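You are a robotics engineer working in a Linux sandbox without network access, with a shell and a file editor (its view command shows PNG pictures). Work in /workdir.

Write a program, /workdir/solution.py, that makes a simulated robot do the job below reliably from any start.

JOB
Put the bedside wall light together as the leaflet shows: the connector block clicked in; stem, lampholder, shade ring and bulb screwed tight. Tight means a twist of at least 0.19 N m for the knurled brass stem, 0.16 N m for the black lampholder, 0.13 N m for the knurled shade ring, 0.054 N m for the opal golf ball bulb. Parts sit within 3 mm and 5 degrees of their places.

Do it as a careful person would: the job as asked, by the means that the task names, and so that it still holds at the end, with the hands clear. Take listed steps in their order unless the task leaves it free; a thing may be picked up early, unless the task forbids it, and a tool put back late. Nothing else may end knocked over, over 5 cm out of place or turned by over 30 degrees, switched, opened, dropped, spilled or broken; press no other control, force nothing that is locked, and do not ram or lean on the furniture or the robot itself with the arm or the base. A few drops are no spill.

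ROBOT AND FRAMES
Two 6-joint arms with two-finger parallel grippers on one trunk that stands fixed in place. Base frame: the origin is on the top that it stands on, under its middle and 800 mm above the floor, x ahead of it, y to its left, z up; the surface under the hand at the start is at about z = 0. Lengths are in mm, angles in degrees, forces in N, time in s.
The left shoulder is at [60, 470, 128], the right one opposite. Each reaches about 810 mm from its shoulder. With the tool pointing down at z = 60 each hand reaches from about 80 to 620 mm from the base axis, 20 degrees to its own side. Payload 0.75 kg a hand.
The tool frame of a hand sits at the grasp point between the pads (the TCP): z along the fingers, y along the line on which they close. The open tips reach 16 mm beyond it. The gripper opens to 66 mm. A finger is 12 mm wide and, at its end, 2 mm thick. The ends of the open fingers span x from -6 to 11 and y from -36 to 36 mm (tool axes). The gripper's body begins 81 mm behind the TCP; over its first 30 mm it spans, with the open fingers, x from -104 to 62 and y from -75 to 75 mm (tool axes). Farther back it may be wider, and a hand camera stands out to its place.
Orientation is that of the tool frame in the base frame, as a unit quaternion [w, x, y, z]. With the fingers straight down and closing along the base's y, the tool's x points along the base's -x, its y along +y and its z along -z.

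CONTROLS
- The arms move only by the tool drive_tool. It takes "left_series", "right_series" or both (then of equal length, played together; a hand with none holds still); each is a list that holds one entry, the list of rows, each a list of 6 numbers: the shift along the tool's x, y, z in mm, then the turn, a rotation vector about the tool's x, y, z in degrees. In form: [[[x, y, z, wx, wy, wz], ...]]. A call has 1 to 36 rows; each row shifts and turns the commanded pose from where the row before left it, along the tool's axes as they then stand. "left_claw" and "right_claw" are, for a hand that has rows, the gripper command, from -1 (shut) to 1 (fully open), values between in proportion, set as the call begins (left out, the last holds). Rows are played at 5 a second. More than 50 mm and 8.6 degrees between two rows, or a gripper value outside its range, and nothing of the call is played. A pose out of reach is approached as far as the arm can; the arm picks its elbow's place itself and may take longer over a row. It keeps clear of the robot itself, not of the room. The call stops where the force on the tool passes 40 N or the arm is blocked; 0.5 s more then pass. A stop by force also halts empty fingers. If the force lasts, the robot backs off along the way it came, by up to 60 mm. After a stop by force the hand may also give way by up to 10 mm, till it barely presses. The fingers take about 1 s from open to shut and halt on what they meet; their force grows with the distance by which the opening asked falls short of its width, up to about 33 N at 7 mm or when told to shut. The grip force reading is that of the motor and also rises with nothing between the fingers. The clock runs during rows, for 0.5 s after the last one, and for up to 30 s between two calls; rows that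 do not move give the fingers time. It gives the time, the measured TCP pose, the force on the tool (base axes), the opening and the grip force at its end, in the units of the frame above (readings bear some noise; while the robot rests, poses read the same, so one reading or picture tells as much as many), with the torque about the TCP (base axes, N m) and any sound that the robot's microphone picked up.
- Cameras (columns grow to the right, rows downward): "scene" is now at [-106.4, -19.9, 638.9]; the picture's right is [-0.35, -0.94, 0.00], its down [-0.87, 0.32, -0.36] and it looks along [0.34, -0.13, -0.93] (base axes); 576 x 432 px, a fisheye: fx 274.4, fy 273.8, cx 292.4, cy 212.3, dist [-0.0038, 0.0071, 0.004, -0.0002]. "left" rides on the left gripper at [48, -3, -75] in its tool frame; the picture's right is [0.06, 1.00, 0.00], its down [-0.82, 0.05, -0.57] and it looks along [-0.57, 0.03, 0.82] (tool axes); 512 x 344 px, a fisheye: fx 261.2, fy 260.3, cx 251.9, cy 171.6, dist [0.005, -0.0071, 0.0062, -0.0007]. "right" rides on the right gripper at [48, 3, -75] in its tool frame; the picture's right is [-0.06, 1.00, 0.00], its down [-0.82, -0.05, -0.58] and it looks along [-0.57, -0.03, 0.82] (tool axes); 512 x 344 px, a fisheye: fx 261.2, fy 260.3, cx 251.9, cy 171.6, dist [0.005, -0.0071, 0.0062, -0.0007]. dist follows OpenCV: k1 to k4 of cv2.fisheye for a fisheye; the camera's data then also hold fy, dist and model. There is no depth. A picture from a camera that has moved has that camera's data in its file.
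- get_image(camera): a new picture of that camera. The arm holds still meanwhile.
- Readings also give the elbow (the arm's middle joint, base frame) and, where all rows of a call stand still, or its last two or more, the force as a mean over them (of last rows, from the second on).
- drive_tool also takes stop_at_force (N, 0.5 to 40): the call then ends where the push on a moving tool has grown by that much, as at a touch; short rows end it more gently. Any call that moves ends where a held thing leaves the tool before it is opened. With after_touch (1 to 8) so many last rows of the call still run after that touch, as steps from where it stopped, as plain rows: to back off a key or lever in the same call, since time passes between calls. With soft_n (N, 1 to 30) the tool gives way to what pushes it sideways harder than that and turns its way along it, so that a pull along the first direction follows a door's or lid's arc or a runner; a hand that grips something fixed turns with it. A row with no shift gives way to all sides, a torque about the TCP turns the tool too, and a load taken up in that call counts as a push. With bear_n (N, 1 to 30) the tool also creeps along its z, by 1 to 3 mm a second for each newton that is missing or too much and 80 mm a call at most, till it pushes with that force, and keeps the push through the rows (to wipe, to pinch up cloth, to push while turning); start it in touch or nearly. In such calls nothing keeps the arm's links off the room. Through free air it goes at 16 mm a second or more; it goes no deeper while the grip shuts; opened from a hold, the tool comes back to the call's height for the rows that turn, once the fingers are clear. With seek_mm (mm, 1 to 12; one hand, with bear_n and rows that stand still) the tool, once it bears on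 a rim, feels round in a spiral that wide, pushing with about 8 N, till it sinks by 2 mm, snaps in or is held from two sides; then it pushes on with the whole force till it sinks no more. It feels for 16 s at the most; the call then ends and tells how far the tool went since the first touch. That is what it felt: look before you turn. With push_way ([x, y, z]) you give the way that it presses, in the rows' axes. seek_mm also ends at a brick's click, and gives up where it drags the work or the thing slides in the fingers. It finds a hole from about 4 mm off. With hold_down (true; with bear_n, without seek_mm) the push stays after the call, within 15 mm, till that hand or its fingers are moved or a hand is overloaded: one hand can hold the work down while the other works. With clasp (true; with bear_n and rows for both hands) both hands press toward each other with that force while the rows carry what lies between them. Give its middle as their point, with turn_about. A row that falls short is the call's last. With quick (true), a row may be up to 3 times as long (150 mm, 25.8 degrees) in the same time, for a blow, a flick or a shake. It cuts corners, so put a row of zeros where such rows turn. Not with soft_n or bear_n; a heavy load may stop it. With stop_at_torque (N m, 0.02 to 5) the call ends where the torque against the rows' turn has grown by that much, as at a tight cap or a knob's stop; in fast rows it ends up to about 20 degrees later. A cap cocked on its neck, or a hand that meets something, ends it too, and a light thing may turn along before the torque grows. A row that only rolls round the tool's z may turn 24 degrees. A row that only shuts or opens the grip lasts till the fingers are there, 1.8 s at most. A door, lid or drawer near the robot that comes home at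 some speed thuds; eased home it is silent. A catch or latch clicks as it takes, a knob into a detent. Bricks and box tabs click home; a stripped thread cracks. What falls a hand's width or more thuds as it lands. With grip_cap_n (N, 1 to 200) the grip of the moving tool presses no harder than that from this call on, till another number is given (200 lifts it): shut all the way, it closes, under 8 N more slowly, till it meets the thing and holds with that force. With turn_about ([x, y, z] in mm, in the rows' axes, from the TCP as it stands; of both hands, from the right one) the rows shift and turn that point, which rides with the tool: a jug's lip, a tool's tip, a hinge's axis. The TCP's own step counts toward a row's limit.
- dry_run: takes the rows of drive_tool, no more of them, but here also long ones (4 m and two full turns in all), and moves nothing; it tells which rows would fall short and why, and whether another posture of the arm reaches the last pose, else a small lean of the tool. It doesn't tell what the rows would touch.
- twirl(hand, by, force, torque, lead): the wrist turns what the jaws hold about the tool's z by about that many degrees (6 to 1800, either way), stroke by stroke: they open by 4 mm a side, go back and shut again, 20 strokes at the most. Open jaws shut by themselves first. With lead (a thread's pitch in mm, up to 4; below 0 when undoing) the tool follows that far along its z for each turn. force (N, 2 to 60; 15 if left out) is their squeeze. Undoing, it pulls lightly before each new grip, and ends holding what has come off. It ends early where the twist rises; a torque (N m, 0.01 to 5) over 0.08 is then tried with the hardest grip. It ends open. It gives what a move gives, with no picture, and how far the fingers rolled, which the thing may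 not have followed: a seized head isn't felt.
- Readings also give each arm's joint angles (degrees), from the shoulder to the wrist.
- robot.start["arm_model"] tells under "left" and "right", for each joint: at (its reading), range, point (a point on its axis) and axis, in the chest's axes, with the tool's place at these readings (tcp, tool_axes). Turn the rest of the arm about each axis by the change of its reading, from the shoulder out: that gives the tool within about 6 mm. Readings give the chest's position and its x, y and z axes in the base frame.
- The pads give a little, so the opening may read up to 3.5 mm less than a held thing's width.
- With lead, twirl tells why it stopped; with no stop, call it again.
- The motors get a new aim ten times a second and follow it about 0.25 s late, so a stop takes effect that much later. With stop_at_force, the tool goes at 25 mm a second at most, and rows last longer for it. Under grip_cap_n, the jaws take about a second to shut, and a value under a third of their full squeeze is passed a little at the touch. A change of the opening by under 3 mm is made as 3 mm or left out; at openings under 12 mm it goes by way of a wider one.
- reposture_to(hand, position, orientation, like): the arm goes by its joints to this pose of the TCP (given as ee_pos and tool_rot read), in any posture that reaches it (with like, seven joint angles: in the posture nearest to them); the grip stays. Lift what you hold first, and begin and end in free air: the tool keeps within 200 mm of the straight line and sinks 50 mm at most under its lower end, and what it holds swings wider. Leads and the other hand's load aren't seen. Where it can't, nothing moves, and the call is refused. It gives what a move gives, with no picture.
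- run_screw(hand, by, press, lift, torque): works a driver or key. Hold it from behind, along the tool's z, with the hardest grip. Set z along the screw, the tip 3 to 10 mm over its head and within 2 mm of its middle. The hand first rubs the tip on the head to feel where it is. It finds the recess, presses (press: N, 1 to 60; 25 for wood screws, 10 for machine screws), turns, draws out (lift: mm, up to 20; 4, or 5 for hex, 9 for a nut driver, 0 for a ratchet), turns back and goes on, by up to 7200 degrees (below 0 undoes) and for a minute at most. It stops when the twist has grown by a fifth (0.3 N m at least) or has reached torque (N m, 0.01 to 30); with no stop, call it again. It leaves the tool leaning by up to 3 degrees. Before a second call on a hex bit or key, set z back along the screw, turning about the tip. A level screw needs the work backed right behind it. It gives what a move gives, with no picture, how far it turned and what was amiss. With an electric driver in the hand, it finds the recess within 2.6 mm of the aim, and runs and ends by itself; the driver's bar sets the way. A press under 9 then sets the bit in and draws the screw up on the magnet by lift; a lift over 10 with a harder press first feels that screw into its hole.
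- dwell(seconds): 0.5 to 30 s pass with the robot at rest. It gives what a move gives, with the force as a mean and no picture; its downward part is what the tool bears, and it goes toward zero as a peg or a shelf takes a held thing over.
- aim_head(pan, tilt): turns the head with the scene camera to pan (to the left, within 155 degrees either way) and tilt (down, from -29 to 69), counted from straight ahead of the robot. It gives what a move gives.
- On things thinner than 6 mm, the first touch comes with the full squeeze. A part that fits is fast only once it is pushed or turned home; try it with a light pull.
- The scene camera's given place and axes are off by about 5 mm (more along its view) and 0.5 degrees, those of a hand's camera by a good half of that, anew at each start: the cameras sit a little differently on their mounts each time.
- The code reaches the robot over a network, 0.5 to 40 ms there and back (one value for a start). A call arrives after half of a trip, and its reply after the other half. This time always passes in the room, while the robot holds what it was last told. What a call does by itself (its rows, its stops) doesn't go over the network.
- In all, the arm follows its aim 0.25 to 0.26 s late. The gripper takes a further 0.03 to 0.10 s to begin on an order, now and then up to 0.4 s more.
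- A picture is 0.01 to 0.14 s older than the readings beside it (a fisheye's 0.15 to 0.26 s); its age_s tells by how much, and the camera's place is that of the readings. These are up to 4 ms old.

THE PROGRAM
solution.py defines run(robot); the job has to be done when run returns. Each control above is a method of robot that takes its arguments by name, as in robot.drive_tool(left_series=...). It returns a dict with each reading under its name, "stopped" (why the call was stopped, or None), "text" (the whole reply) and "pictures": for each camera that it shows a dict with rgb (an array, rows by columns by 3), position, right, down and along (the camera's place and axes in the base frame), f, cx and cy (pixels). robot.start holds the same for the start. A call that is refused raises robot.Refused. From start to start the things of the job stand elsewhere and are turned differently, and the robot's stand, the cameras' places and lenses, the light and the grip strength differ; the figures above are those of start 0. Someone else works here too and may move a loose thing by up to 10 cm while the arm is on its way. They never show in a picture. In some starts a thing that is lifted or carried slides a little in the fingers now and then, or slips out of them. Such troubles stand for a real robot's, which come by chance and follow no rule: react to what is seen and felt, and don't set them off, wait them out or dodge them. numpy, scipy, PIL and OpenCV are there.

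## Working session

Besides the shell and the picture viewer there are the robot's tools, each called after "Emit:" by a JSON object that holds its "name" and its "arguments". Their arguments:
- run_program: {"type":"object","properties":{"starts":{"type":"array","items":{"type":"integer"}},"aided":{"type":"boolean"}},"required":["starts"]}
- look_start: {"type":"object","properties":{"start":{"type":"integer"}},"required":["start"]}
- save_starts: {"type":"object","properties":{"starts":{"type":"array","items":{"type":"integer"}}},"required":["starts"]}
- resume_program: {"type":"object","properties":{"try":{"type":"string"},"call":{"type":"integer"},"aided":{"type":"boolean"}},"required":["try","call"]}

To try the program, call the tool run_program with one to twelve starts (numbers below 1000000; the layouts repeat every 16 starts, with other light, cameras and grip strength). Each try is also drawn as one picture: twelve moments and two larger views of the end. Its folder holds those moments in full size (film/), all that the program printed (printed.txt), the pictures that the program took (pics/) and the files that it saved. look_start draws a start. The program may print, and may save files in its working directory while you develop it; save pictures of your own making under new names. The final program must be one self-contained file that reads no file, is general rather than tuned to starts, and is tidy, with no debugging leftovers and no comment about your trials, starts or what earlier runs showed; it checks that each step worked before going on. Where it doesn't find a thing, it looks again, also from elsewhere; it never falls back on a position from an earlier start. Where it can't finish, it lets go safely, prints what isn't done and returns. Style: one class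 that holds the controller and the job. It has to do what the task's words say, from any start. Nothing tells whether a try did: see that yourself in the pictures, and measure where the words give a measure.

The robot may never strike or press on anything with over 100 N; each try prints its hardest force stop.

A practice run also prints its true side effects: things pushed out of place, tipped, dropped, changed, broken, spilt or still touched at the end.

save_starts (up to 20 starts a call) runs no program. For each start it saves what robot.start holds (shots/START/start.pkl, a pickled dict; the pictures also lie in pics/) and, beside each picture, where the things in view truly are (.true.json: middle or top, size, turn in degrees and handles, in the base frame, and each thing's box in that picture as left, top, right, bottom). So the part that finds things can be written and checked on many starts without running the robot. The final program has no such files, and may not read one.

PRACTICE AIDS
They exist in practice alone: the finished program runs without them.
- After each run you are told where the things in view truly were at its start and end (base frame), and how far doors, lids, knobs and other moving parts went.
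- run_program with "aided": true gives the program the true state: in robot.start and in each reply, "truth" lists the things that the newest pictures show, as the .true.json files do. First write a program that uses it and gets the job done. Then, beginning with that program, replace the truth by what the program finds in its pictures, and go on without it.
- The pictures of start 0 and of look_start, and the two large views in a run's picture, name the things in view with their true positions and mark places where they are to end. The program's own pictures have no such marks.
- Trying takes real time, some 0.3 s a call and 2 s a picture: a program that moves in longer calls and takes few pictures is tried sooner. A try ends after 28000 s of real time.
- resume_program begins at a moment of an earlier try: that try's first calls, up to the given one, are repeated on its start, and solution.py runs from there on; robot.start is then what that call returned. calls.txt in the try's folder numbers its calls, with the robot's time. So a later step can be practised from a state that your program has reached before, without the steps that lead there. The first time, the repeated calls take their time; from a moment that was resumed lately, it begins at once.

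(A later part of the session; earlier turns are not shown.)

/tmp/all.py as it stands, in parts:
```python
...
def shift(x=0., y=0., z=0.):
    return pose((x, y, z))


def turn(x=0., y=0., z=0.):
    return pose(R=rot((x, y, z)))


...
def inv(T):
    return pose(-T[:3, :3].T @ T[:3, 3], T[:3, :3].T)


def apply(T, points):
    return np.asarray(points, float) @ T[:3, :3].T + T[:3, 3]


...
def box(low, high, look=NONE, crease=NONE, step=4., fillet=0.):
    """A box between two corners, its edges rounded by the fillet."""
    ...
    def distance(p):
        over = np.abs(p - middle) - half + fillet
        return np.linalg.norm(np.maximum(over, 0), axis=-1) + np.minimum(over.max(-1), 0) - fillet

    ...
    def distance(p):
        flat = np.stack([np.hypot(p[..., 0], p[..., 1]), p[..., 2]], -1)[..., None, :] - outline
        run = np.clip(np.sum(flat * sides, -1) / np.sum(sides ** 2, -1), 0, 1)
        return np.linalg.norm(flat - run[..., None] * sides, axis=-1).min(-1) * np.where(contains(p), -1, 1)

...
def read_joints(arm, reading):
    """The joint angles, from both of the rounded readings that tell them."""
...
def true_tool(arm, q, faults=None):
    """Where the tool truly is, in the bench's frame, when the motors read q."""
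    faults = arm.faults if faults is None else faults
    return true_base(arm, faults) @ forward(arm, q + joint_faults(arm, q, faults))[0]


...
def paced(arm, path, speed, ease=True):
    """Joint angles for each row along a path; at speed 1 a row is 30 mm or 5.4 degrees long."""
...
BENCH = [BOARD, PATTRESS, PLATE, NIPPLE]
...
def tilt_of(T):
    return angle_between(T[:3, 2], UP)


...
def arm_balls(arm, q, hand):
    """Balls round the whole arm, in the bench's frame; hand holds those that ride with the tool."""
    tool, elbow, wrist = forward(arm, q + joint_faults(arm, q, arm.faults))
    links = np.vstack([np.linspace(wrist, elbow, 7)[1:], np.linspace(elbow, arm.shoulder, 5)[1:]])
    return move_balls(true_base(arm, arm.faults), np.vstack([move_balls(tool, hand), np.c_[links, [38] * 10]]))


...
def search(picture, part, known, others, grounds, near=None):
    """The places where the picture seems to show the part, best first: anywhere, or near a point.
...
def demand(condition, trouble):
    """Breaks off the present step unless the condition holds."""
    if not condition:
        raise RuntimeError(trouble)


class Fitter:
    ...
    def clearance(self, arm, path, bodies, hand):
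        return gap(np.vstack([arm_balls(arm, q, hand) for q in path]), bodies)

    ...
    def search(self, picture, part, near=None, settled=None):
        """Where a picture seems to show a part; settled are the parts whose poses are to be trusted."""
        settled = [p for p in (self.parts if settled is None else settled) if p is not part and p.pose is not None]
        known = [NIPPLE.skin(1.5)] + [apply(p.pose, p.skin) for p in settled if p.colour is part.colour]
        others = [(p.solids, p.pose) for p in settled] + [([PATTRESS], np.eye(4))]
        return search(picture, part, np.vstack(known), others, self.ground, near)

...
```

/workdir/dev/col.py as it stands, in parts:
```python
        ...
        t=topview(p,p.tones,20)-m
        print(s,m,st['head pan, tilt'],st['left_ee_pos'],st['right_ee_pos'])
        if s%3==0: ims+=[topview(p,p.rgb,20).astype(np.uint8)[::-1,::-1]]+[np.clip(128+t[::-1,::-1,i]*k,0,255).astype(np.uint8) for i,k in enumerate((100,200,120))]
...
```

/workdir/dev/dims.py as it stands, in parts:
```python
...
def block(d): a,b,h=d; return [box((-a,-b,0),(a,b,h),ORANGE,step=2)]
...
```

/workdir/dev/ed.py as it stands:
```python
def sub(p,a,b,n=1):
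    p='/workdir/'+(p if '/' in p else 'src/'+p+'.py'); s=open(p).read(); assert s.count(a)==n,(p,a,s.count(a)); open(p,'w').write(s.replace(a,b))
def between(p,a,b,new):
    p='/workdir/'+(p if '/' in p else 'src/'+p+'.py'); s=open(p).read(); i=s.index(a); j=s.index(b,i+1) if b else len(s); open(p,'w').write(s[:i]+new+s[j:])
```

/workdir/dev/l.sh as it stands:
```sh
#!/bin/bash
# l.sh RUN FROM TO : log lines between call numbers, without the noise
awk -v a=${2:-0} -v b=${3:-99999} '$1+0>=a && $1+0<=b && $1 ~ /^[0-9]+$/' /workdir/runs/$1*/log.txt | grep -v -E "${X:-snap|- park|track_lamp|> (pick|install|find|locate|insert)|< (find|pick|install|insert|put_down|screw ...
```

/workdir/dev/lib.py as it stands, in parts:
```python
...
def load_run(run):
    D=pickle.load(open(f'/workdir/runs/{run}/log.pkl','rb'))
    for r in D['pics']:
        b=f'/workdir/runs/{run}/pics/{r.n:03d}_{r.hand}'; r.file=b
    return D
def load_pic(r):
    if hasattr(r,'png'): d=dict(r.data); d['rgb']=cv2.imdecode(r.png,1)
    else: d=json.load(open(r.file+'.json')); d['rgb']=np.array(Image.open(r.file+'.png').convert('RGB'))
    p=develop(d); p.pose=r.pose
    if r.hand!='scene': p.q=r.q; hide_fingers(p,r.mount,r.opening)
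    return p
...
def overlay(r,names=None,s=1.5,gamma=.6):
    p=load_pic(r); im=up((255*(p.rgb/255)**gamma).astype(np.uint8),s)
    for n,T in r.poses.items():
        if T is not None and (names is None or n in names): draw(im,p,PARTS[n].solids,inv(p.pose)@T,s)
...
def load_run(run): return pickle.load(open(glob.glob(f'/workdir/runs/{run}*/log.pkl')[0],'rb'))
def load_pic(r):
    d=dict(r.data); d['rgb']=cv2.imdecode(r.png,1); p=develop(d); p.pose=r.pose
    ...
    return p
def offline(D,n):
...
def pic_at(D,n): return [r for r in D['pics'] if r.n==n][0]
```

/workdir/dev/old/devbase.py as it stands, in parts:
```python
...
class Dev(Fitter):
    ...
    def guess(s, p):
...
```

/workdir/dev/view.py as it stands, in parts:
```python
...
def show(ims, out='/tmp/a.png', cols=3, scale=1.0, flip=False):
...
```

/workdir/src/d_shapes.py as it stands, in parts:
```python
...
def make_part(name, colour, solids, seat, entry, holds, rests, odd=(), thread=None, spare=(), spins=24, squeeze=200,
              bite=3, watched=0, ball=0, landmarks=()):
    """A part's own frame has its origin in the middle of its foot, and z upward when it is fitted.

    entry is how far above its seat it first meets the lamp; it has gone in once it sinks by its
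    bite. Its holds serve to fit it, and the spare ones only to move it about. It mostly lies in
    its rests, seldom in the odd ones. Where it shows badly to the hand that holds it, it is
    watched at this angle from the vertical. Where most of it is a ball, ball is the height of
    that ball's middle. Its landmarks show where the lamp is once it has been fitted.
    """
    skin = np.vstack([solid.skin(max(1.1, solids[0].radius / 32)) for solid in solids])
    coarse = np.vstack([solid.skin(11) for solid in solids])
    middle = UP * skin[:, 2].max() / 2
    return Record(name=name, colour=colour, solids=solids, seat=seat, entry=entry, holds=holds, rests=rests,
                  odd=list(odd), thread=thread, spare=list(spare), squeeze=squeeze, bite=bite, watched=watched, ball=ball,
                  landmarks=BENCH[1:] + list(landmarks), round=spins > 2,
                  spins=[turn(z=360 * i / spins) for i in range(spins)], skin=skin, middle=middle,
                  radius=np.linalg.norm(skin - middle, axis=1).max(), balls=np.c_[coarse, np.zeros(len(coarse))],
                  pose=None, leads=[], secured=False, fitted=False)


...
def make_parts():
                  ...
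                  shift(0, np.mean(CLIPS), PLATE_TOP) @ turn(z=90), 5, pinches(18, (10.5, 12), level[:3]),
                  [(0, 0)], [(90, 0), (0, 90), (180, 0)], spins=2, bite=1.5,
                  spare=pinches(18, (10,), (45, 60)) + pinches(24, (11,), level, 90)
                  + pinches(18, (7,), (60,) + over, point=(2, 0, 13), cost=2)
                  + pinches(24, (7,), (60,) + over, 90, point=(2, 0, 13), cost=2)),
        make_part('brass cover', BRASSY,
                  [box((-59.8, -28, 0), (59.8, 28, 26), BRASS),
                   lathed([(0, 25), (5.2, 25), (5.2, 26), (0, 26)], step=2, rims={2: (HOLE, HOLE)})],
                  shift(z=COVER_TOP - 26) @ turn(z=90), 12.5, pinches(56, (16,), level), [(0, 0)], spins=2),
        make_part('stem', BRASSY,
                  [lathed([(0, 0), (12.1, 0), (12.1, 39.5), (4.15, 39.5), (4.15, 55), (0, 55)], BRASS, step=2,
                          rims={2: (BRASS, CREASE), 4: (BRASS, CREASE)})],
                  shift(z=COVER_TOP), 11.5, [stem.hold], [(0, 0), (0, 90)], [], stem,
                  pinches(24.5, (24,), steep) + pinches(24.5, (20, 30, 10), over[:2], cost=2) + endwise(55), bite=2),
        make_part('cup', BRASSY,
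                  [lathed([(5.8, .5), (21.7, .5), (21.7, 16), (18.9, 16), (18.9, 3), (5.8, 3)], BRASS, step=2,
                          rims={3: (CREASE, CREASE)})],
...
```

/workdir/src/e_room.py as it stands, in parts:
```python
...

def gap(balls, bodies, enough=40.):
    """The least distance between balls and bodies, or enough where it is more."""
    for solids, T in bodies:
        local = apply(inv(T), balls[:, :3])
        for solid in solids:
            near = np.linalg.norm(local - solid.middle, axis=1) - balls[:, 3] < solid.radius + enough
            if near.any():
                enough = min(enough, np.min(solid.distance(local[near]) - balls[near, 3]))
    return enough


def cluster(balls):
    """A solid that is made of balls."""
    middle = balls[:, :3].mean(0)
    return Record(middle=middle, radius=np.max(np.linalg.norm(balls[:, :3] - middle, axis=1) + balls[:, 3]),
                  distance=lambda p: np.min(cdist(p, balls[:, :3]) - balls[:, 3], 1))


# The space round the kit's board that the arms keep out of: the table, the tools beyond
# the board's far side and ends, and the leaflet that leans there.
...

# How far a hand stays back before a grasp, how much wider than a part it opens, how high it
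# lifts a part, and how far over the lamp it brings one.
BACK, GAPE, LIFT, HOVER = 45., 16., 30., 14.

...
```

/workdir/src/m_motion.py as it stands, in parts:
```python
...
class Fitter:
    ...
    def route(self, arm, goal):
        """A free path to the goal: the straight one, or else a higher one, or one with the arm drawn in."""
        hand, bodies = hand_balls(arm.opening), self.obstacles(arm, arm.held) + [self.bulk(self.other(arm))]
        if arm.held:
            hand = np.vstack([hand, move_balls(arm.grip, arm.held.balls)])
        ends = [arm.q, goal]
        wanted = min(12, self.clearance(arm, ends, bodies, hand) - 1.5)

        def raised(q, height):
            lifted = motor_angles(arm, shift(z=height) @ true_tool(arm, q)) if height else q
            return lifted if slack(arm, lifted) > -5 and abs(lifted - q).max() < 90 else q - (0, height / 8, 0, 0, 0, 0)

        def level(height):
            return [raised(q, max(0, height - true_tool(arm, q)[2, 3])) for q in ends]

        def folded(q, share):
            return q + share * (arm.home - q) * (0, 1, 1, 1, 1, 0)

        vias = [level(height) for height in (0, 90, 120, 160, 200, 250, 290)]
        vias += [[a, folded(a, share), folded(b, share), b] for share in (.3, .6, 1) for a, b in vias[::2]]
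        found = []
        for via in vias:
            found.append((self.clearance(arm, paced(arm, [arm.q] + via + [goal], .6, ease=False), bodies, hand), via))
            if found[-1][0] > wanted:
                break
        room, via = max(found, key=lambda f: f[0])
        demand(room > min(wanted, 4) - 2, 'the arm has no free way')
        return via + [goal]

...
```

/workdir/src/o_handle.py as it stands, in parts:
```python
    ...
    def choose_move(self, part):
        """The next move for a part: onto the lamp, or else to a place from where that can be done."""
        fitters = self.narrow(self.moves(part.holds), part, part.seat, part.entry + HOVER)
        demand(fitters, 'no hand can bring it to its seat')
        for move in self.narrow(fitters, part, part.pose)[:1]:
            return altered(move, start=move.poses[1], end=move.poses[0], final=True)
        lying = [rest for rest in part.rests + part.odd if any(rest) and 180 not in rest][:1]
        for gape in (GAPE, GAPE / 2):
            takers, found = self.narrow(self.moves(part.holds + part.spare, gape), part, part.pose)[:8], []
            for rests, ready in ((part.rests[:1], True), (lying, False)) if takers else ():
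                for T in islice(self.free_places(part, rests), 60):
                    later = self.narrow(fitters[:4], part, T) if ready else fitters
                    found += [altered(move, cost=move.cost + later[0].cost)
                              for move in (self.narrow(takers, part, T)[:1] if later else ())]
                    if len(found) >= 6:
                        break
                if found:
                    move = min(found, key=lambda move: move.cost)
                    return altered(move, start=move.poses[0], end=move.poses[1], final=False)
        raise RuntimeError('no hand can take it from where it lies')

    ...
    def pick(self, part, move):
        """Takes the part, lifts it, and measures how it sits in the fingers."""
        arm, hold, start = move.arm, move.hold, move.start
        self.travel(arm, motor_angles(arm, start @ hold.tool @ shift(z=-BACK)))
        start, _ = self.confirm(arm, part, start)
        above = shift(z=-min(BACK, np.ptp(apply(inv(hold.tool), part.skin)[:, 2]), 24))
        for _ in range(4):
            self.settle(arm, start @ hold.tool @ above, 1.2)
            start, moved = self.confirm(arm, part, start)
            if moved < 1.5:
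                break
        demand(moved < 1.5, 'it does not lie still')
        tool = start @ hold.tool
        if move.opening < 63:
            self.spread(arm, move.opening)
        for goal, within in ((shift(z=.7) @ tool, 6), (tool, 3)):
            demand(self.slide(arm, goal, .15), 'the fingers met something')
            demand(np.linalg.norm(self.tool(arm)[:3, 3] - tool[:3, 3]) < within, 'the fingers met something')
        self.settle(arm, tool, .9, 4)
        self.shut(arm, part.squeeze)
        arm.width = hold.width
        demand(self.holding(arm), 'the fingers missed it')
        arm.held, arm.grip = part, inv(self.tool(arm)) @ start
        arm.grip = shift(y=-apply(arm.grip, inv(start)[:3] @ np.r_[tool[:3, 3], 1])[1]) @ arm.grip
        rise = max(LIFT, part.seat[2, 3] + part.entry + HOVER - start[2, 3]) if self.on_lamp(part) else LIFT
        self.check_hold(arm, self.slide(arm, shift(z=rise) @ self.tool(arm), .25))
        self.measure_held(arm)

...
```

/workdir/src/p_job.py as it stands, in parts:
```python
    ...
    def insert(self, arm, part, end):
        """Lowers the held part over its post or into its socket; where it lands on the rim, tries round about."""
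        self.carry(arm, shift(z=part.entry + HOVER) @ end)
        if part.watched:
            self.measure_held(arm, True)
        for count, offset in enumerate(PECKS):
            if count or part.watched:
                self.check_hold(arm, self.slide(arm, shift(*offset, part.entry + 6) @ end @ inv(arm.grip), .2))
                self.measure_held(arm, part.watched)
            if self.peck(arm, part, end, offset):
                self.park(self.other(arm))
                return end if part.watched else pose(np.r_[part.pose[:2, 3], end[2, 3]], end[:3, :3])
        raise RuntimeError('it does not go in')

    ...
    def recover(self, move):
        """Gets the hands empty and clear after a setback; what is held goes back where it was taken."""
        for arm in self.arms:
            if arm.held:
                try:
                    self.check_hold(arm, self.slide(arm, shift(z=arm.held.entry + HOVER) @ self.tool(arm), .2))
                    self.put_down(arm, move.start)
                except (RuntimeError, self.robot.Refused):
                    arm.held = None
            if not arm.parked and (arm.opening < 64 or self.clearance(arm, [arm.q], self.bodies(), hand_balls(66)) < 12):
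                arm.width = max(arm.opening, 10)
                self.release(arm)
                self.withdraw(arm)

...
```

```bash
cd /workdir; X="park|  fit |snap|survey|MARK" dev/l.sh 027_start12 519 640 | cut -c1-200
```

```text
 519 1090 < inspect True lampholder: mine [-0.8 -0.1 125.8] t0.5 ERR [-0.8 -0.1 1.8] t0 y-51 
 519 1090 < fit cpu 20
 519 1090 > fit shade
 519 1090 > find shade
 522 1099 > locate shade [27.9 -181.5 24.0]
 526 1110 < locate True shade: mine [28.9 -180.9 24.2] t0.0 ERR [-2.3 -0.4 -0.8] t0 y86 
 526 1110 < find 
 526 1110 - choose_move move(left tilt 58 w 3 final True <[28.9 -180.9 12.1] t0.0 h135> -> <[0.0 0.0 120.0] t0.0 h135>) 
 526 1110 > track_lamp right
 528 1112 < track_lamp 
 528 1112 > track_lamp left
 528 1112 < track_lamp 
 528 1112 > pick shade move(left tilt 58 w 3 final True <[28.9 -180.9 12.1] t0.0 h135> -> <[0.0 0.0 120.0] t0.0 h135>)
 531 1121 - confirm (<[30.5 -182.4 12.3] t0.9 h135>,2.1) [l [-51.0 -103.9 63.9] t58 r-14 o65.7 F[-0.7 5.2 2.3] tw0.00] shade: mine [30.4 -182.3 24.4] t0.9 ERR [-0.8 -1.8 -0.6] t0 y86 
 538 1129 - confirm (<[32.3 -181.0 12.3] t1.0 h135>,2.2) [l [-39.4 -119.7 55.1] t59 r-15 o63.8 F[-0.6 -5.2 9.6] tw0.03] shade: mine [32.3 -181.2 24.4] t1.0 ERR [1.2 -0.8 -0.6] t0 y86 
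 543 1133 - confirm (<[32.1 -180.5 12.4] t0.9 h135>,0.6) [l [-37.1 -119.0 54.3] t57 r-9 o64.7 F[-5.7 1.5 11.1] tw0.07] shade: mine [32.1 -180.7 24.5] t0.9 ERR [1.0 -0.2 -0.5] t0 y86 
 545 1137 XX pick the fingers met something
 545 1137 > recover move(left tilt 58 w 3 final True <[28.9 -180.9 12.1] t0.0 h135> -> <[0.0 0.0 120.0] t0.0 h135>)
 547 1140 - release [l [-20.4 -129.1 38.9] t57 r-7 o35.1 F[1.0 -1.8 3.0] tw-0.09] 
 549 1145 - withdraw [l [-37.3 -100.7 56.3] t57 r-10 o64.7 F[2.3 -4.5 3.2] tw-0.07] 
 549 1145 < recover 
 549 1145 > find shade
 551 1148 > locate shade [38.9 -162.3 24.2]
 555 1160 < locate True shade: mine [38.5 -151.3 24.3] t0.0 ERR [-43.2 17.2 -0.7] t0 y86 
 555 1160 < find cpu 4
 555 1160 - choose_move move(right tilt 58 w 3 final True <[38.5 -151.3 12.2] t0.0 h180> -> <[0.0 0.0 120.0] t0.0 h-30>) 
 555 1160 > track_lamp left
 555 1160 < track_lamp 
 555 1160 > track_lamp right
 555 1160 < track_lamp 
 555 1160 > pick shade move(right tilt 58 w 3 final True <[38.5 -151.3 12.2] t0.0 h180> -> <[0.0 0.0 120.0] t0.0 h-30>)
 558 1173 - confirm (<[38.2 -151.5 12.2] t0.7 h-180>,0.5) [r [-72.2 -153.9 63.2] t58 r-129 o65.5 F[0.8 0.0 2.5] tw0.00] shade: mine [38.0 -151.5 24.3] t0.7 ERR [-43.6 17.1 -0.7] t0 y86 
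 560 1175 - confirm (<[38.3 -151.5 12.3] t0.7 h-180>,0.1) [r [-55.2 -153.9 52.2] t58 r-128 o65.5 F[-2.0 1.0 2.3] tw0.03] shade: mine [38.1 -151.4 24.4] t0.7 ERR [-43.5 17.1 -0.6] t0 y86 
 564 1182 - shut [r [-35.5 -153.9 40.2] t59 r-126 o2.3 F[-0.6 -2.0 1.0] tw0.07] 
 565 1184 - measure_held shade: mine [36.8 -150.8 51.7] t0.6 ERR [-42.7 17.1 2.7] t3 y85 grip <[2.1 14.6 77.6] t121.8 h90> 
 565 1184 < pick 
 565 1184 > install shade move(right tilt 58 w 3 final True <[38.5 -151.3 12.2] t0.0 h180> -> <[0.0 0.0 120.0] t0.0 h-30>)
 565 1184 > insert right shade <[0.0 0.0 120.0] t0.0 h-30>
 566 1192 DROP shade row 30 of 68 [r [-36.4 -128.5 187.9] t20 r-108 foot [-15.7 -162.5 119.8] t43.2 o1.7 F[-2.2 -6.9 -3.2] tw0.01]
 568 1196 XX carry it slipped out of the fingers [r [-36.2 -127.7 188.3] t20 r-108 o0.0 F[-0.3 -4.0 0.0] tw-0.01]
 568 1196 > recover move(right tilt 58 w 3 final True <[38.5 -151.3 12.2] t0.0 h180> -> <[0.0 0.0 120.0] t0.0 h-30>)
 570 1198 - release [r [-35.5 -127.8 188.2] t21 r-108 o26.0 F[-0.7 -2.9 -0.5] tw0.02] 
 572 1202 - withdraw [r [-46.3 -115.1 231.8] t21 r-109 o65.9 F[-0.2 -7.5 -2.8] tw0.00] 
 572 1202 < recover 
 572 1202 > find shade
 574 1206 > locate shade [-9.8 -165.9 24.1]
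 578 1217 < locate True shade: mine [-9.6 -155.5 24.4] t0.0 ERR [-43.9 26.3 -0.6] t0 y4 
 578 1217 < find cpu 3
 578 1217 - choose_move move(right tilt 58 w 3 final True <[-9.6 -155.5 12.3] t0.0 h180> -> <[0.0 0.0 120.0] t0.0 h-30>) 
 578 1217 > track_lamp left
 578 1217 < track_lamp 
 578 1217 > track_lamp right
 578 1217 < track_lamp 
 578 1217 > pick shade move(right tilt 58 w 3 final True <[-9.6 -155.5 12.3] t0.0 h180> -> <[0.0 0.0 120.0] t0.0 h-30>)
 581 1230 - confirm (<[-8.2 -156.1 12.4] t0.6 h180>,1.6) [r [-120.6 -158.7 64.0] t58 r-127 o65.9 F[-1.1 1.2 3.4] tw0.02] shade: mine [-8.1 -156.2 24.5] t0.6 ERR [-42.4 25.6 -0.5] t0 y4 
 583 1231 - confirm (<[-8.2 -156.6 12.7] t0.5 h180>,0.5) [r [-101.0 -159.1 54.4] t58 r-126 o65.9 F[-1.2 1.0 3.0] tw0.00] shade: mine [-8.1 -156.7 24.8] t0.5 ERR [-42.4 25.1 -0.2] t0 y4 
 588 1240 - shut [r [-81.5 -158.4 42.8] t58 r-124 o2.1 F[0.1 0.9 -0.6] tw-0.09] 
 589 1242 - measure_held shade: mine [-8.1 -156.9 54.8] t0.5 ERR [-42.0 22.9 2.8] t5 y5 grip <[1.4 15.2 78.1] t122.2 h90> 
 589 1242 < pick 
 589 1242 > install shade move(right tilt 58 w 3 final True <[-9.6 -155.5 12.3] t0.0 h180> -> <[0.0 0.0 120.0] t0.0 h-30>)
 589 1242 > insert right shade <[0.0 0.0 120.0] t0.0 h-30>
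 591 1257 - measure_held shade: mine [1.0 0.7 172.4] t0.4 ERR [-13.9 30.4 1.4] t3 y158 grip <[1.4 15.2 78.1] t122.2 h90> 
 591 1257 - carry [r [66.1 -34.7 189.5] t58 r-14 foot [1.1 0.7 160.3] t0.4 o1.7 F[2.9 2.6 2.6] tw0.00] 
 593 1260 - measure_held fit(0.97 of 145 x[1.2 1.2 -0.1 1.5 2.0 -3.3]) shade: mine [-1.5 -3.4 170.8] t2.2 ERR [-16.4 26.3 0.8] t3 y158 grip <[5.9 14.5 78.3] t120.7 h88> 
 595 1262 - measure_held fit(0.97 of 146 x[-0.0 -0.2 0.2 -0.8 -0.1 -0.1]) shade: mine [-0.1 -0.7 170.1] t0.7 ERR [-16.7 26.7 0.1] t0 y155 grip <[5.7 15.2 78.3] t121.5 h87> 
 600 1267 - hover [r [65.2 -35.5 180.1] t58 r-14 foot [-1.0 -0.4 152.2] t0.2 o2.3 F[0.5 -2.1 5.1] tw0.09] 
 601 1269 - lower <[-0.8 -0.9 145.6] t0.3 h-30> [r [65.4 -36.1 173.4] t58 r-15 foot [-0.8 -0.9 145.6] t0.3 o2.9 F[3.5 -0.2 6.9] tw0.11] 
 602 1269 - measure_held fit(0.97 of 153 x[0.1 -0.2 -0.2 -9.1 0.4 -0.6]) shade: mine [-1.5 -1.0 168.2] t9.1 ERR [-16.1 26.8 0.2] t8 y155 grip <[6.5 25.6 74.8] t130.6 h87> 
 604 1272 - measure_held fit(0.97 of 146 x[-0.1 0.1 0.1 -0.7 0.1 0.2]) shade: mine [-2.1 0.9 170.1] t0.6 ERR [-16.3 26.7 0.1] t0 y155 grip <[6.4 26.5 74.6] t131.3 h87> 
 605 1273 - hover [r [65.0 -34.7 180.5] t49 r-11 foot [-0.2 0.3 151.7] t0.3 o3.8 F[1.7 0.6 6.6] tw0.03] 
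 606 1275 - lower <[0.3 -0.9 143.7] t0.3 h-30> [r [65.3 -35.7 173.1] t48 r-12 foot [0.3 -0.9 143.7] t0.3 o4.6 F[1.5 -1.0 5.8] tw0.09] 
 607 1275 - measure_held fit(0.97 of 154 x[0.0 -0.5 0.8 -11.1 0.2 -0.5]) shade: mine [-0.7 -0.4 167.9] t10.9 ERR [-16.1 26.2 0.9] t10 y155 grip <[6.9 37.9 69.0] t142.4 h86> 
 609 1278 - measure_held fit(0.97 of 144 x[-0.1 0.2 -0.3 -1.0 -0.1 0.2]) shade: mine [-1.2 1.5 169.9] t1.0 ERR [-16.6 28.1 -0.1] t0 y155 grip <[6.5 39.2 68.1] t143.4 h86> 
 613 1283 XX hover it slipped out of the fingers [r [65.0 -34.1 183.1] t37 r-6 o5.2 F[1.7 3.5 0.8] tw0.03]
 613 1283 > recover move(right tilt 58 w 3 final True <[-9.6 -155.5 12.3] t0.0 h180> -> <[0.0 0.0 120.0] t0.0 h-30>)
 615 1285 - release [r [66.7 -35.5 182.9] t36 r-6 o26.2 F[-3.5 -2.1 -2.9] tw-0.01] 
 617 1289 - withdraw [r [91.9 -49.8 215.5] t36 r-3 o65.9 F[-8.0 -8.7 -3.5] tw0.01] 
 617 1289 < recover 
 617 1289 > find shade
 620 1296 > locate shade [-24.4 -132.8 24.2]
 624 1306 < locate True shade: mine [-23.3 -119.5 24.4] t0.0 ERR [-36.4 31.8 -0.6] t0 y161 
 624 1306 < find 
 624 1306 - choose_move move(right tilt 58 w 3 final True <[-23.3 -119.5 12.3] t0.0 h-165> -> <[0.0 0.0 120.0] t0.0 h-30>) 
 624 1306 > track_lamp left
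 629 1321 < track_lamp 
 629 1321 > track_lamp right
 638 1338 XX track_lamp the pattress can not be made out [r [-9.3 -77.0 118.8] t15 r95 o65.9 F[-1.3 -3.0 -3.2] tw0.01]
 638 1338 > recover move(right tilt 58 w 3 final True <[-23.3 -119.5 12.3] t0.0 h-165> -> <[0.0 0.0 120.0] t0.0 h-30>)
 638 1338 XX recover dev: too many setbacks
 639 1344 cpu 107.470418592
```

```bash
cd /workdir; cat > /tmp/t1.py <<'E'
exec(open('dev/lib.py').read())
D=load_run('027_start22'); s=offline(D,33)
for n in (37,39,43,45):
    r=pic_at(D,n); p=load_pic(r)
    for x in s.parts: x.pose=pic_at(D,37).poses[x.name]
    fs=s.search(p,s.block,np.array([-102.1,30.3,19.1]))
    print(n,[(apply(f.pose,s.block.middle).round(0),round(tilt_of(f.pose)),round(f.share,2),f.count,round(f.guess.score,2),round(f.score,2)) for f in fs])
show([overlay(pic_at(D,n),['connector block'],1.25) for n in (37,39,43,45)],cols=2)
E
python3 /tmp/t1.py
```

```text
37 [(array([-103.,   31.,   20.]), 1, np.float64(0.95), 90, np.float32(0.76), np.float64(0.86))]
39 [(array([-103.,   31.,   20.]), 1, np.float64(0.98), 90, np.float32(0.69), np.float64(0.83)), (array([-27., -74.,  19.]), 179, np.float64(0.97), 10, np.float32(0.23), np.float64(0.56))]
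43 [(array([-103.,   31.,   20.]), 1, np.float64(0.96), 90, np.float32(0.77), np.float64(0.86))]
45 [(array([-103.,   32.,   21.]), 9, np.float64(0.96), 90, np.float32(0.77), np.float64(0.87))]
```

View /tmp/a.png

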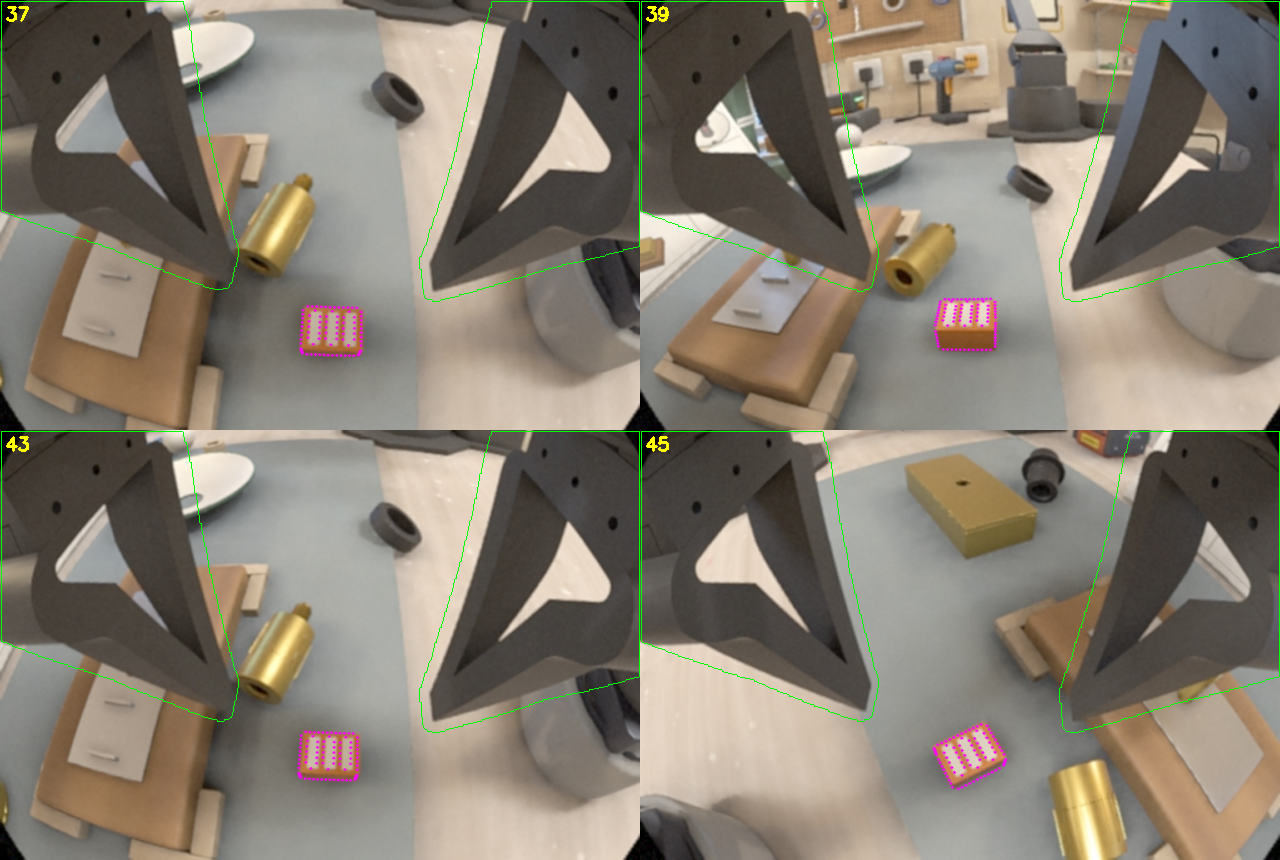

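```bash
cd /workdir; grep -H -B3 "left the tool" runs/*/log.txt | grep -E "left the tool|> (insert|put_down|pick)" | sed -E 's/ +/ /g' | cut -c1-150; echo; X="park|  fit |snap|survey|MARK|track|withdraw|release|recover" dev/l.sh 027_start8 560 612 | cut -c1-210; echo;  X="park|  fit |snap|survey|MARK|track|withdraw|release|recover" dev/l.sh 027_start9 56 100 | cut -c1-210
```

```text
runs/009_start0/log.txt:204 picked [ 0.06 -0.24 -0.11 0.41 -0.42 -0.03] 0.64 l [-97.8 57.3 72.42] part [-98.25 59.77 38.3 ] tilt 0.9 o 8.4 g 33 F [-0.
runs/014_start0/log.txt- 327 610 > insert left lampholder <[ 0.0 -0.0 99.0] t0.0 h93>
runs/014_start0/log.txt: 328 610 !! stopped in row 9 (left hand): the held thing left the tool; the commanded pose is now the measured one | thud
runs/017_start0/log.txt: 210 407 !! stopped in row 22 (left hand): the held thing left the tool; the commanded pose is now the measured one | None
runs/017_start0/log.txt: 210 414 - stroke stopped in row 22 (left hand): the held thing left the tool; the commanded pose [l [ 2.2 -1.8 89.4] t1 r151 
runs/017_start1/log.txt- 183 295 > insert left brass cover <[ 0.0 0.0 30.0] t0.0 h90>
runs/017_start1/log.txt: 184 295 !! stopped in row 27 (left hand): the held thing left the tool; the commanded pose is now the measured one | None
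runs/017_start1/log.txt: 381 638 !! stopped in row 15 (right hand): the held thing left the tool; the commanded pose is now the measured one | None
runs/017_start1/log.txt: 381 644 - stroke stopped in row 15 (right hand): the held thing left the tool; the commanded pose [r [-11.9 4.4 88.3] t1 r44 
runs/017_start3/log.txt: 214 414 !! stopped in row 16 (left hand): the held thing left the tool; the commanded pose is now the measured one | None
runs/017_start3/log.txt: 214 418 - stroke stopped in row 16 (left hand): the held thing left the tool; the commanded pose [l [13.5 8.4 89.0] t1 r50 o0
runs/017_start6/log.txt: 191 406 !! stopped in row 1 (left hand): the held thing left the tool; the commanded pose is now the measured one | None
runs/021_start5/log.txt: 239 404 !! stopped in row 7 (left hand): the held thing left the tool; the commanded pose is now the measured one | None
runs/022_start0/log.txt- 658 1221 > insert right shade <[ 0.0 0.0 120.0] t0.0 h-135>
runs/022_start0/log.txt: 659 1221 !! stopped in row 7 (right hand): the held thing left the tool; the commanded pose is now the measured one | None
runs/025_start0/log.txt: 594 1219 !! stopped in row 3 (right hand): the held thing left the tool; the commanded pose is now the measured one | None

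 560 1114 XX carry it slipped out of the fingers [r [-106.2 -116.8 66.6] t1 r-96 o0.0 F[0.2 -3.1 1.1] tw-0.03]
 564 1121 > find shade ring
 566 1125 > locate shade ring [-105.3 -114.4 17.3]
 570 1136 < locate True shade ring: mine [-103.2 -116.3 18.9] t0.0 ERR [0.8 -1.3 -0.1] t0 y111 
 570 1136 < find cpu 3
 570 1136 - choose_move move(left tilt 0 w 43 final True <[-103.2 -116.3 12.5] t0.0 h-90> -> <[0.0 0.0 122.2] t0.0 h-60>) 
 573 1145 > pick shade ring move(left tilt 0 w 43 final True <[-103.2 -116.3 12.5] t0.0 h-90> -> <[0.0 0.0 122.2] t0.0 h-60>)
 575 1150 - confirm (<[-104.2 -113.8 12.4] t0.2 h-90>,2.7) [l [-101.9 -118.2 82.8] t0 r11 o66.0 F[-3.0 14.3 -1.3] tw-0.00] shade ring: mine [-104.2 -113.8 18.8] t0.2 ERR [-0.2 1.2 -0.2] t0 y
 577 1152 - confirm (<[-104.1 -113.4 12.3] t0.5 h-90>,0.4) [l [-103.7 -114.4 47.0] t0 r10 o66.0 F[4.0 -18.2 0.6] tw-0.03] shade ring: mine [-104.2 -113.5 18.7] t0.5 ERR [-0.2 1.5 -0.3] t0 y1
 580 1156 XX pick the fingers met something
 584 1162 > find shade ring
 586 1167 > locate shade ring [-105.3 -114.5 17.3]
 590 1178 < locate True shade ring: mine [-102.9 -116.4 18.8] t0.0 ERR [1.1 -1.4 -0.2] t0 y111 
 590 1178 < find cpu 3
 590 1178 - choose_move move(left tilt 0 w 43 final True <[-102.9 -116.4 12.3] t0.0 h-90> -> <[0.0 0.0 122.2] t0.0 h-60>) 
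 590 1178 > pick shade ring move(left tilt 0 w 43 final True <[-102.9 -116.4 12.3] t0.0 h-90> -> <[0.0 0.0 122.2] t0.0 h-60>)
 593 1188 - confirm (<[-104.3 -113.5 12.2] t0.1 h-90>,3.2) [l [-98.8 -116.7 82.4] t1 r12 o66.0 F[-3.8 15.4 -3.0] tw-0.01] shade ring: mine [-104.3 -113.5 18.7] t0.1 ERR [-0.3 1.5 -0.3] t0 y1
 596 1191 - confirm (<[-103.8 -113.7 12.1] t0.4 h-90>,0.5) [l [-104.6 -113.3 47.8] t0 r11 o66.0 F[3.4 -18.8 0.8] tw0.04] shade ring: mine [-103.9 -113.7 18.6] t0.4 ERR [0.1 1.3 -0.4] t0 y111
 599 1196 XX pick the fingers met something
 603 1202 > find shade ring
 605 1207 > locate shade ring [-105.3 -114.5 17.3]
 609 1218 < locate True shade ring: mine [-103.0 -116.4 19.0] t0.0 ERR [1.0 -1.4 -0.0] t0 y111 
 609 1218 < find cpu 3
 609 1218 - choose_move move(left tilt 0 w 43 final True <[-103.0 -116.4 12.5] t0.0 h-90> -> <[0.0 0.0 122.2] t0.0 h-60>) 
 609 1218 > pick shade ring move(left tilt 0 w 43 final True <[-103.0 -116.4 12.5] t0.0 h-90> -> <[0.0 0.0 122.2] t0.0 h-60>)
 612 1228 XX confirm it has been moved [l [-99.3 -117.4 81.6] t0 r12 o66.0 F[-4.2 17.0 -2.9] tw-0.00]

 56 122 > find connector block
 58 125 > locate connector block [-64.9 28.5 19.0]
 62 138 < locate True connector block: mine [-66.6 28.5 19.5] t0.0 ERR [-0.6 0.5 0.5] t0 y136 
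 62 138 < find cpu 6
 62 138 - choose_move move(left tilt 0 w 18 final True <[-66.6 28.5 12.5] t0.0 h-44> -> <[0.0 34.2 32.1] t0.0 h-90>) 
 62 138 > pick connector block move(left tilt 0 w 18 final True <[-66.6 28.5 12.5] t0.0 h-44> -> <[0.0 34.2 32.1] t0.0 h-90>)
 64 141 - confirm (<[-66.7 28.5 12.5] t0.1 h-44>,0.1) [l [-66.6 26.6 79.6] t0 r-23 o65.9 F[-4.2 8.2 -0.6] tw-0.02] connector block: mine [-66.7 28.5 19.6] t0.1 ERR [-0.7 0.5 0.6] t0 y136 
 66 143 - confirm (<[-66.6 28.5 12.6] t0.2 h-44>,0.1) [l [-64.6 26.4 49.1] t0 r-23 o65.9 F[1.8 -1.5 4.0] tw0.02] connector block: mine [-66.6 28.5 19.7] t0.2 ERR [-0.6 0.5 0.7] t0 y136 
 68 147 XX pick the fingers met something
 72 153 > find connector block
 74 156 > locate connector block [-64.3 29.3 19.0]
 78 171 < locate True connector block: mine [-66.0 29.5 19.6] t0.0 ERR [-0.0 0.5 0.6] t0 y136 
 78 171 < find cpu 6
 78 171 - choose_move move(left tilt 0 w 18 final True <[-66.0 29.5 12.5] t0.0 h-44> -> <[0.0 34.2 32.1] t0.0 h-90>) 
 78 171 > pick connector block move(left tilt 0 w 18 final True <[-66.0 29.5 12.5] t0.0 h-44> -> <[0.0 34.2 32.1] t0.0 h-90>)
 80 177 - confirm (<[-66.2 29.2 12.6] t0.1 h-44>,0.4) [l [-64.5 29.0 80.2] t0 r-23 o65.9 F[-2.5 2.6 0.4] tw0.04] connector block: mine [-66.3 29.2 19.6] t0.1 ERR [-0.3 0.2 0.6] t0 y136 
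 82 179 - confirm (<[-66.2 29.4 12.6] t0.2 h-44>,0.2) [l [-65.1 28.6 49.1] t0 r-23 o65.9 F[0.6 -0.8 9.5] tw0.10] connector block: mine [-66.2 29.4 19.7] t0.2 ERR [-0.2 0.4 0.7] t0 y136 
 84 183 XX pick the fingers met something
 88 189 > find connector block
 90 192 > locate connector block [-64.2 29.4 19.0]
 94 208 < locate True connector block: mine [-65.8 29.6 19.7] t0.0 ERR [0.2 0.6 0.7] t0 y136 
 94 208 < find cpu 8
 94 208 - choose_move move(left tilt 15 w 18 final True <[-65.8 29.6 12.7] t0.0 h-44> -> <[0.0 34.2 32.1] t0.0 h-90>) 
 94 208 > pick connector block move(left tilt 15 w 18 final True <[-65.8 29.6 12.7] t0.0 h-44> -> <[0.0 34.2 32.1] t0.0 h-90>)
 96 215 - confirm (<[-66.0 29.4 12.7] t0.2 h-45>,0.4) [l [-75.8 37.8 76.0] t15 r-31 o65.7 F[3.3 -8.2 -0.7] tw-0.04] connector block: mine [-66.0 29.4 19.7] t0.2 ERR [-0.0 0.4 0.7] t0 y136 
 98 217 - confirm (<[-66.1 29.3 12.8] t0.3 h-45>,0.2) [l [-69.6 33.7 53.5] t15 r-31 o65.7 F[0.4 -1.5 4.1] tw0.05] connector block: mine [-66.2 29.2 19.8] t0.3 ERR [-0.2 0.2 0.8] t0 y136 
```

```bash
cd /workdir; cat > /tmp/t1.py <<'E'
exec(open('dev/lib.py').read())
D=load_run('027_start8'); s=offline(D,564)
for n in range(574,582):
    name,k,r=D['calls'][n-1]
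    arm=s.arms[0]
    if 'left_ee_pos' in r:
        q=read_joints(arm,r); print(n,name,len(k.get('left_series',[[]])[0]),true_tool(arm,q)[:3,3],q,r['left_opening'],r['left_wrist_force'],r['text'][:150].replace('\n',' '))
print(inv(s.arms[0].base)[:3,3])
E
python3 /tmp/t1.py;  X="park|  fit |survey|MARK|track|withdraw|release|recover" dev/l.sh 027_start14 352 384 | cut -c1-210
```

```text
574 drive_tool 19 [-100.78 -119.16   82.84] [ 75.71  50.53  38.08  -2.41  90.68 -11.38] 66.0 [-3.0, 14.3, -1.3] time: 1149.6 left_ee_pos: [209.3, -82.2, 80.3] left_tool_rot: [0.016, 0.688, 0.725, 0.015] left_wrist_force: [-3.0, 14.3, -1.3] left_moment: [-0.16, 0
576 drive_tool 7 [-102.62 -115.38   47.01] [ 75.86  49.81  46.3   -2.63  83.4  -10.42] 66.0 [4.0, -18.2, 0.6] time: 1151.5 left_ee_pos: [207.5, -78.3, 44.5] left_tool_rot: [0.016, 0.686, 0.728, 0.017] left_wrist_force: [4.0, -18.2, 0.6] left_moment: [0.18, 0.1
578 drive_tool 4 [-103.1  -115.49   47.19] [ 75.87  49.74  46.4   -2.5   83.32 -10.42] 59.0 [4.2, -15.1, -0.2] time: 1153.1 left_ee_pos: [207.0, -78.3, 44.7] left_tool_rot: [0.016, 0.686, 0.728, 0.015] left_wrist_force: [4.2, -15.1, -0.2] left_mean force: [4.12
579 drive_tool 6 [-103.15 -115.25   38.48] [ 75.87  50.25  47.1   -2.5   82.34 -11.05] 59.0 [0.9, -5.0, 4.0] time: 1154.9 left_ee_pos: [206.9, -78.1, 36.0] left_tool_rot: [0.014, 0.689, 0.724, 0.017] left_wrist_force: [0.9, -5.0, 4.0] left_moment: [0.24, 0.02
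580 drive_tool 4 [-103.84 -112.62   32.4 ] [ 75.95  50.46  47.88  -2.74  82.09 -10.9 ] 59.0 [-3.4, 15.0, -1.8] time: 1156.2 left_ee_pos: [206.3, -75.5, 29.9] left_tool_rot: [0.01, 0.69, 0.724, 0.022] left_wrist_force: [-3.4, 15.0, -1.8] left_moment: [-0.18, -0.
581 drive_tool 2 [-103.83 -112.76   32.5 ] [ 75.95  50.48  47.81  -2.74  82.12 -10.9 ] 59.0 [-4.0, 13.0, -1.5] time: 1157.1 left_ee_pos: [206.3, -75.6, 30.0] left_tool_rot: [0.01, 0.69, 0.724, 0.022] left_wrist_force: [-4.0, 13.0, -1.5] left_moment: [-0.17, -0.
[312.59  47.6    0.  ]
 355 710 > find cup
 357 713 > locate cup [79.7 94.1 19.3]
 359 720 . snap left [57.7 124.5 158.5] sd [3.3 1.6] [-12.9 34.4] True
 361 726 . snap left [112.8 82.2 158.4] SIGHT sd [3.3 1.6] [-13.0 34.6] True
 361 726 < locate True cup: mine [80.1 96.4 20.2] t0.0 ERR [1.8 -0.0 0.2] t0 y-114 
 361 726 < find cpu 4
 361 726 - choose_move move(right tilt 15 w 44 final True <[80.1 96.4 12.2] t0.0 h60> -> <[0.0 0.0 96.0] t0.0 h75>) 
 364 735 . snap right [-51.0 -140.1 179.1] SIGHT sd [3.4 2.1] [6.5 2.9] True
 364 735 > pick cup move(right tilt 15 w 44 final True <[80.1 96.4 12.2] t0.0 h60> -> <[0.0 0.0 96.0] t0.0 h75>)
 366 738 . snap right [38.6 27.6 142.1] sd [3.4 2.1] [6.5 2.9] True
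 366 738 XX confirm it has been moved [r [77.6 86.1 81.3] t16 r6 o66.1 F[1.5 4.9 3.6] tw0.00]
 366 738 > find cup
 368 744 > locate cup [79.8 94.3 19.3]
 370 751 . snap left [58.0 122.6 158.8] sd [3.3 1.6] [-13.0 34.6] True
 372 753 . snap left [19.8 177.2 122.6] sd [3.3 1.6] [-13.0 34.6] True
 372 753 < locate True cup: mine [80.4 96.2 20.0] t0.0 ERR [2.1 -0.1 0.0] t0 y-114 
 372 753 < find cpu 4
 372 753 - choose_move move(right tilt 15 w 44 final True <[80.4 96.2 12.0] t0.0 h60> -> <[0.0 0.0 96.0] t0.0 h75>) 
 372 753 > pick cup move(right tilt 15 w 44 final True <[80.4 96.2 12.0] t0.0 h60> -> <[0.0 0.0 96.0] t0.0 h75>)
 375 764 . snap right [38.4 28.0 137.9] sd [3.4 2.1] [6.5 2.9] True
 375 764 XX confirm it has been moved [r [78.0 85.6 76.5] t15 r7 o66.1 F[-3.6 -8.5 -0.3] tw0.01]
 375 764 > find cup
 377 769 > locate cup [80.3 94.2 19.4]
 379 776 . snap left [56.4 122.2 157.5] sd [3.3 1.6] [-13.0 34.6] True
 381 779 . snap left [19.5 176.8 121.7] sd [3.3 1.6] [-13.0 34.6] True
 381 779 < locate True cup: mine [80.1 96.9 19.9] t0.0 ERR [1.8 0.5 -0.1] t0 y-114 
 381 779 < find cpu 4
 381 779 - choose_move move(right tilt 15 w 44 final True <[80.1 96.9 11.9] t0.0 h60> -> <[0.0 0.0 96.0] t0.0 h75>) 
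 381 779 > pick cup move(right tilt 15 w 44 final True <[80.1 96.9 11.9] t0.0 h60> -> <[0.0 0.0 96.0] t0.0 h75>)
 384 789 . snap right [38.6 26.6 138.7] sd [3.4 2.1] [6.5 2.9] True
 384 789 XX confirm it has been moved [r [78.2 84.4 77.0] t15 r7 o66.1 F[-0.4 -0.8 3.4] tw0.02]
```

```bash
cd /workdir; cat > /tmp/e1.py <<'E'
exec(open('dev/ed.py').read())
# clearances per ball
between('e_room','def gap(balls','def cluster','''def gaps(balls, bodies, enough):
    """Each ball's distance from the nearest of the bodies, or enough where it is more."""
    least = np.full(len(balls), float(enough))
    for solids, T in bodies:
        local = apply(inv(T), balls[:, :3])
        for solid in solids:
            near = np.linalg.norm(local - solid.middle, axis=1) - balls[:, 3] < solid.radius + least
            if near.any():
                least[near] = np.minimum(least[near], solid.distance(local[near]) - balls[near, 3])
    return least


def gap(balls, bodies, enough=40.):
    return gaps(balls, bodies, enough).min()


''')
between('e_room','# The space round','MAST =','''# The space round the kit's board that the arms keep out of: the tools beyond the board's
# far side and ends, the leaflet that leans there, and the table.
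TOOLS = [([box((148, -385, 0), (400, -255, 32)), box((180, -365, 0), (400, -275, 420)),
           box((150, 240, 0), (400, 700, 260)), box((20, 385, 170), (160, 455, 245)),
           box((-20, 480, 0), (160, 700, 110)), box((-120, -760, 0), (400, -570, 190))], np.eye(4)),
         ([box((-38, -90, 0), (38, 90, 165))], shift(-24, -586) @ turn(z=30)),
         ([box((0, -250, 0), (200, 250, 340))], shift(140) @ turn(y=36))]
KEEP_OUT = TOOLS + [([box((-900, -900, -60), (900, 900, 0))], np.eye(4))]
''')
sub('m_motion','''        ends = [arm.q, goal]
        wanted = min(12, self.clearance(arm, ends, bodies, hand) - 1.5)
''','''        ends = [(balls[:, :3], gaps(balls, bodies, 14)) for balls in (arm_balls(arm, q, hand) for q in (arm.q, goal))]

        def lack(via):
            """How far a path falls short of the wanted room, and of the least; both are less near a tight end."""
            balls = np.array([arm_balls(arm, q, hand) for q in paced(arm, [arm.q] + via + [goal], .6, ease=False)])
            rooms = gaps(np.vstack(balls), bodies, 14).reshape(balls.shape[:2])
            wanted = np.min([room - 1.5 + .15 * np.linalg.norm(balls[..., :3] - at, axis=-1) for at, room in ends], 0)
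            return np.max(np.minimum(wanted, 12) - rooms), np.max(np.minimum(wanted, 4) - 2 - rooms)
''')
sub('m_motion','[2, 3])) for q in ends]','[2, 3])) for q in (arm.q, goal)]')
between('m_motion','            found.append((self.clearance(arm, paced','        return via + [goal]','''            found.append((*lack(via), via))
            if found[-1][0] <= 0:
                break
        _, short, via = min(found, key=lambda f: (f[1] > 0, f[0]))
        demand(short <= 0, 'the arm has no free way')
''')
# the height from which a part comes straight down
sub('d_shapes',"bite=3, watched=0, ball=0, landmarks=()):","bite=3, above=None, watched=0, ball=0, landmarks=()):")
sub('d_shapes','''    entry is how far above its seat it first meets the lamp; it has gone in once it sinks by its
    bite. Its holds''','''    From above, it comes straight down to its seat. It first meets the lamp at entry, and has
    gone in once it sinks by its bite. Its holds''')
sub('d_shapes','''landmarks=BENCH[1:] + list(landmarks), round=spins > 2,''','''above=above or entry + 14, landmarks=BENCH[1:] + list(landmarks), round=spins > 2,''')
sub('d_shapes',"[(0, 0)], spins=2),","[(0, 0)], spins=2,\n                  above=51),")
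sub('e_room','''# How far a hand stays back before a grasp, how much wider than a part it opens, how high it
# lifts a part, and how far over the lamp it brings one.
BACK, GAPE, LIFT, HOVER = 45., 16., 30., 14.''','''# How far a hand stays back before a grasp, how much wider than a part it opens, and how high it lifts one.
BACK, GAPE, LIFT = 45., 16., 30.''')
sub('o_handle','part.seat, part.entry + HOVER)','part.seat, part.above)')
sub('o_handle','part.seat[2, 3] + part.entry + HOVER - start','part.seat[2, 3] + part.above - start')
sub('p_job','shift(z=part.entry + HOVER) @ end','shift(z=part.above) @ end')
sub('p_job','shift(z=arm.held.entry + HOVER)','shift(z=arm.held.above)')
sub('p_job','''            if count or part.watched:
''','''            if count or part.watched or part is self.cover:
''')
E
python3 /tmp/e1.py; grep -n HOVER src/*.py dev/devbase.py
```

```text
(no output)
```

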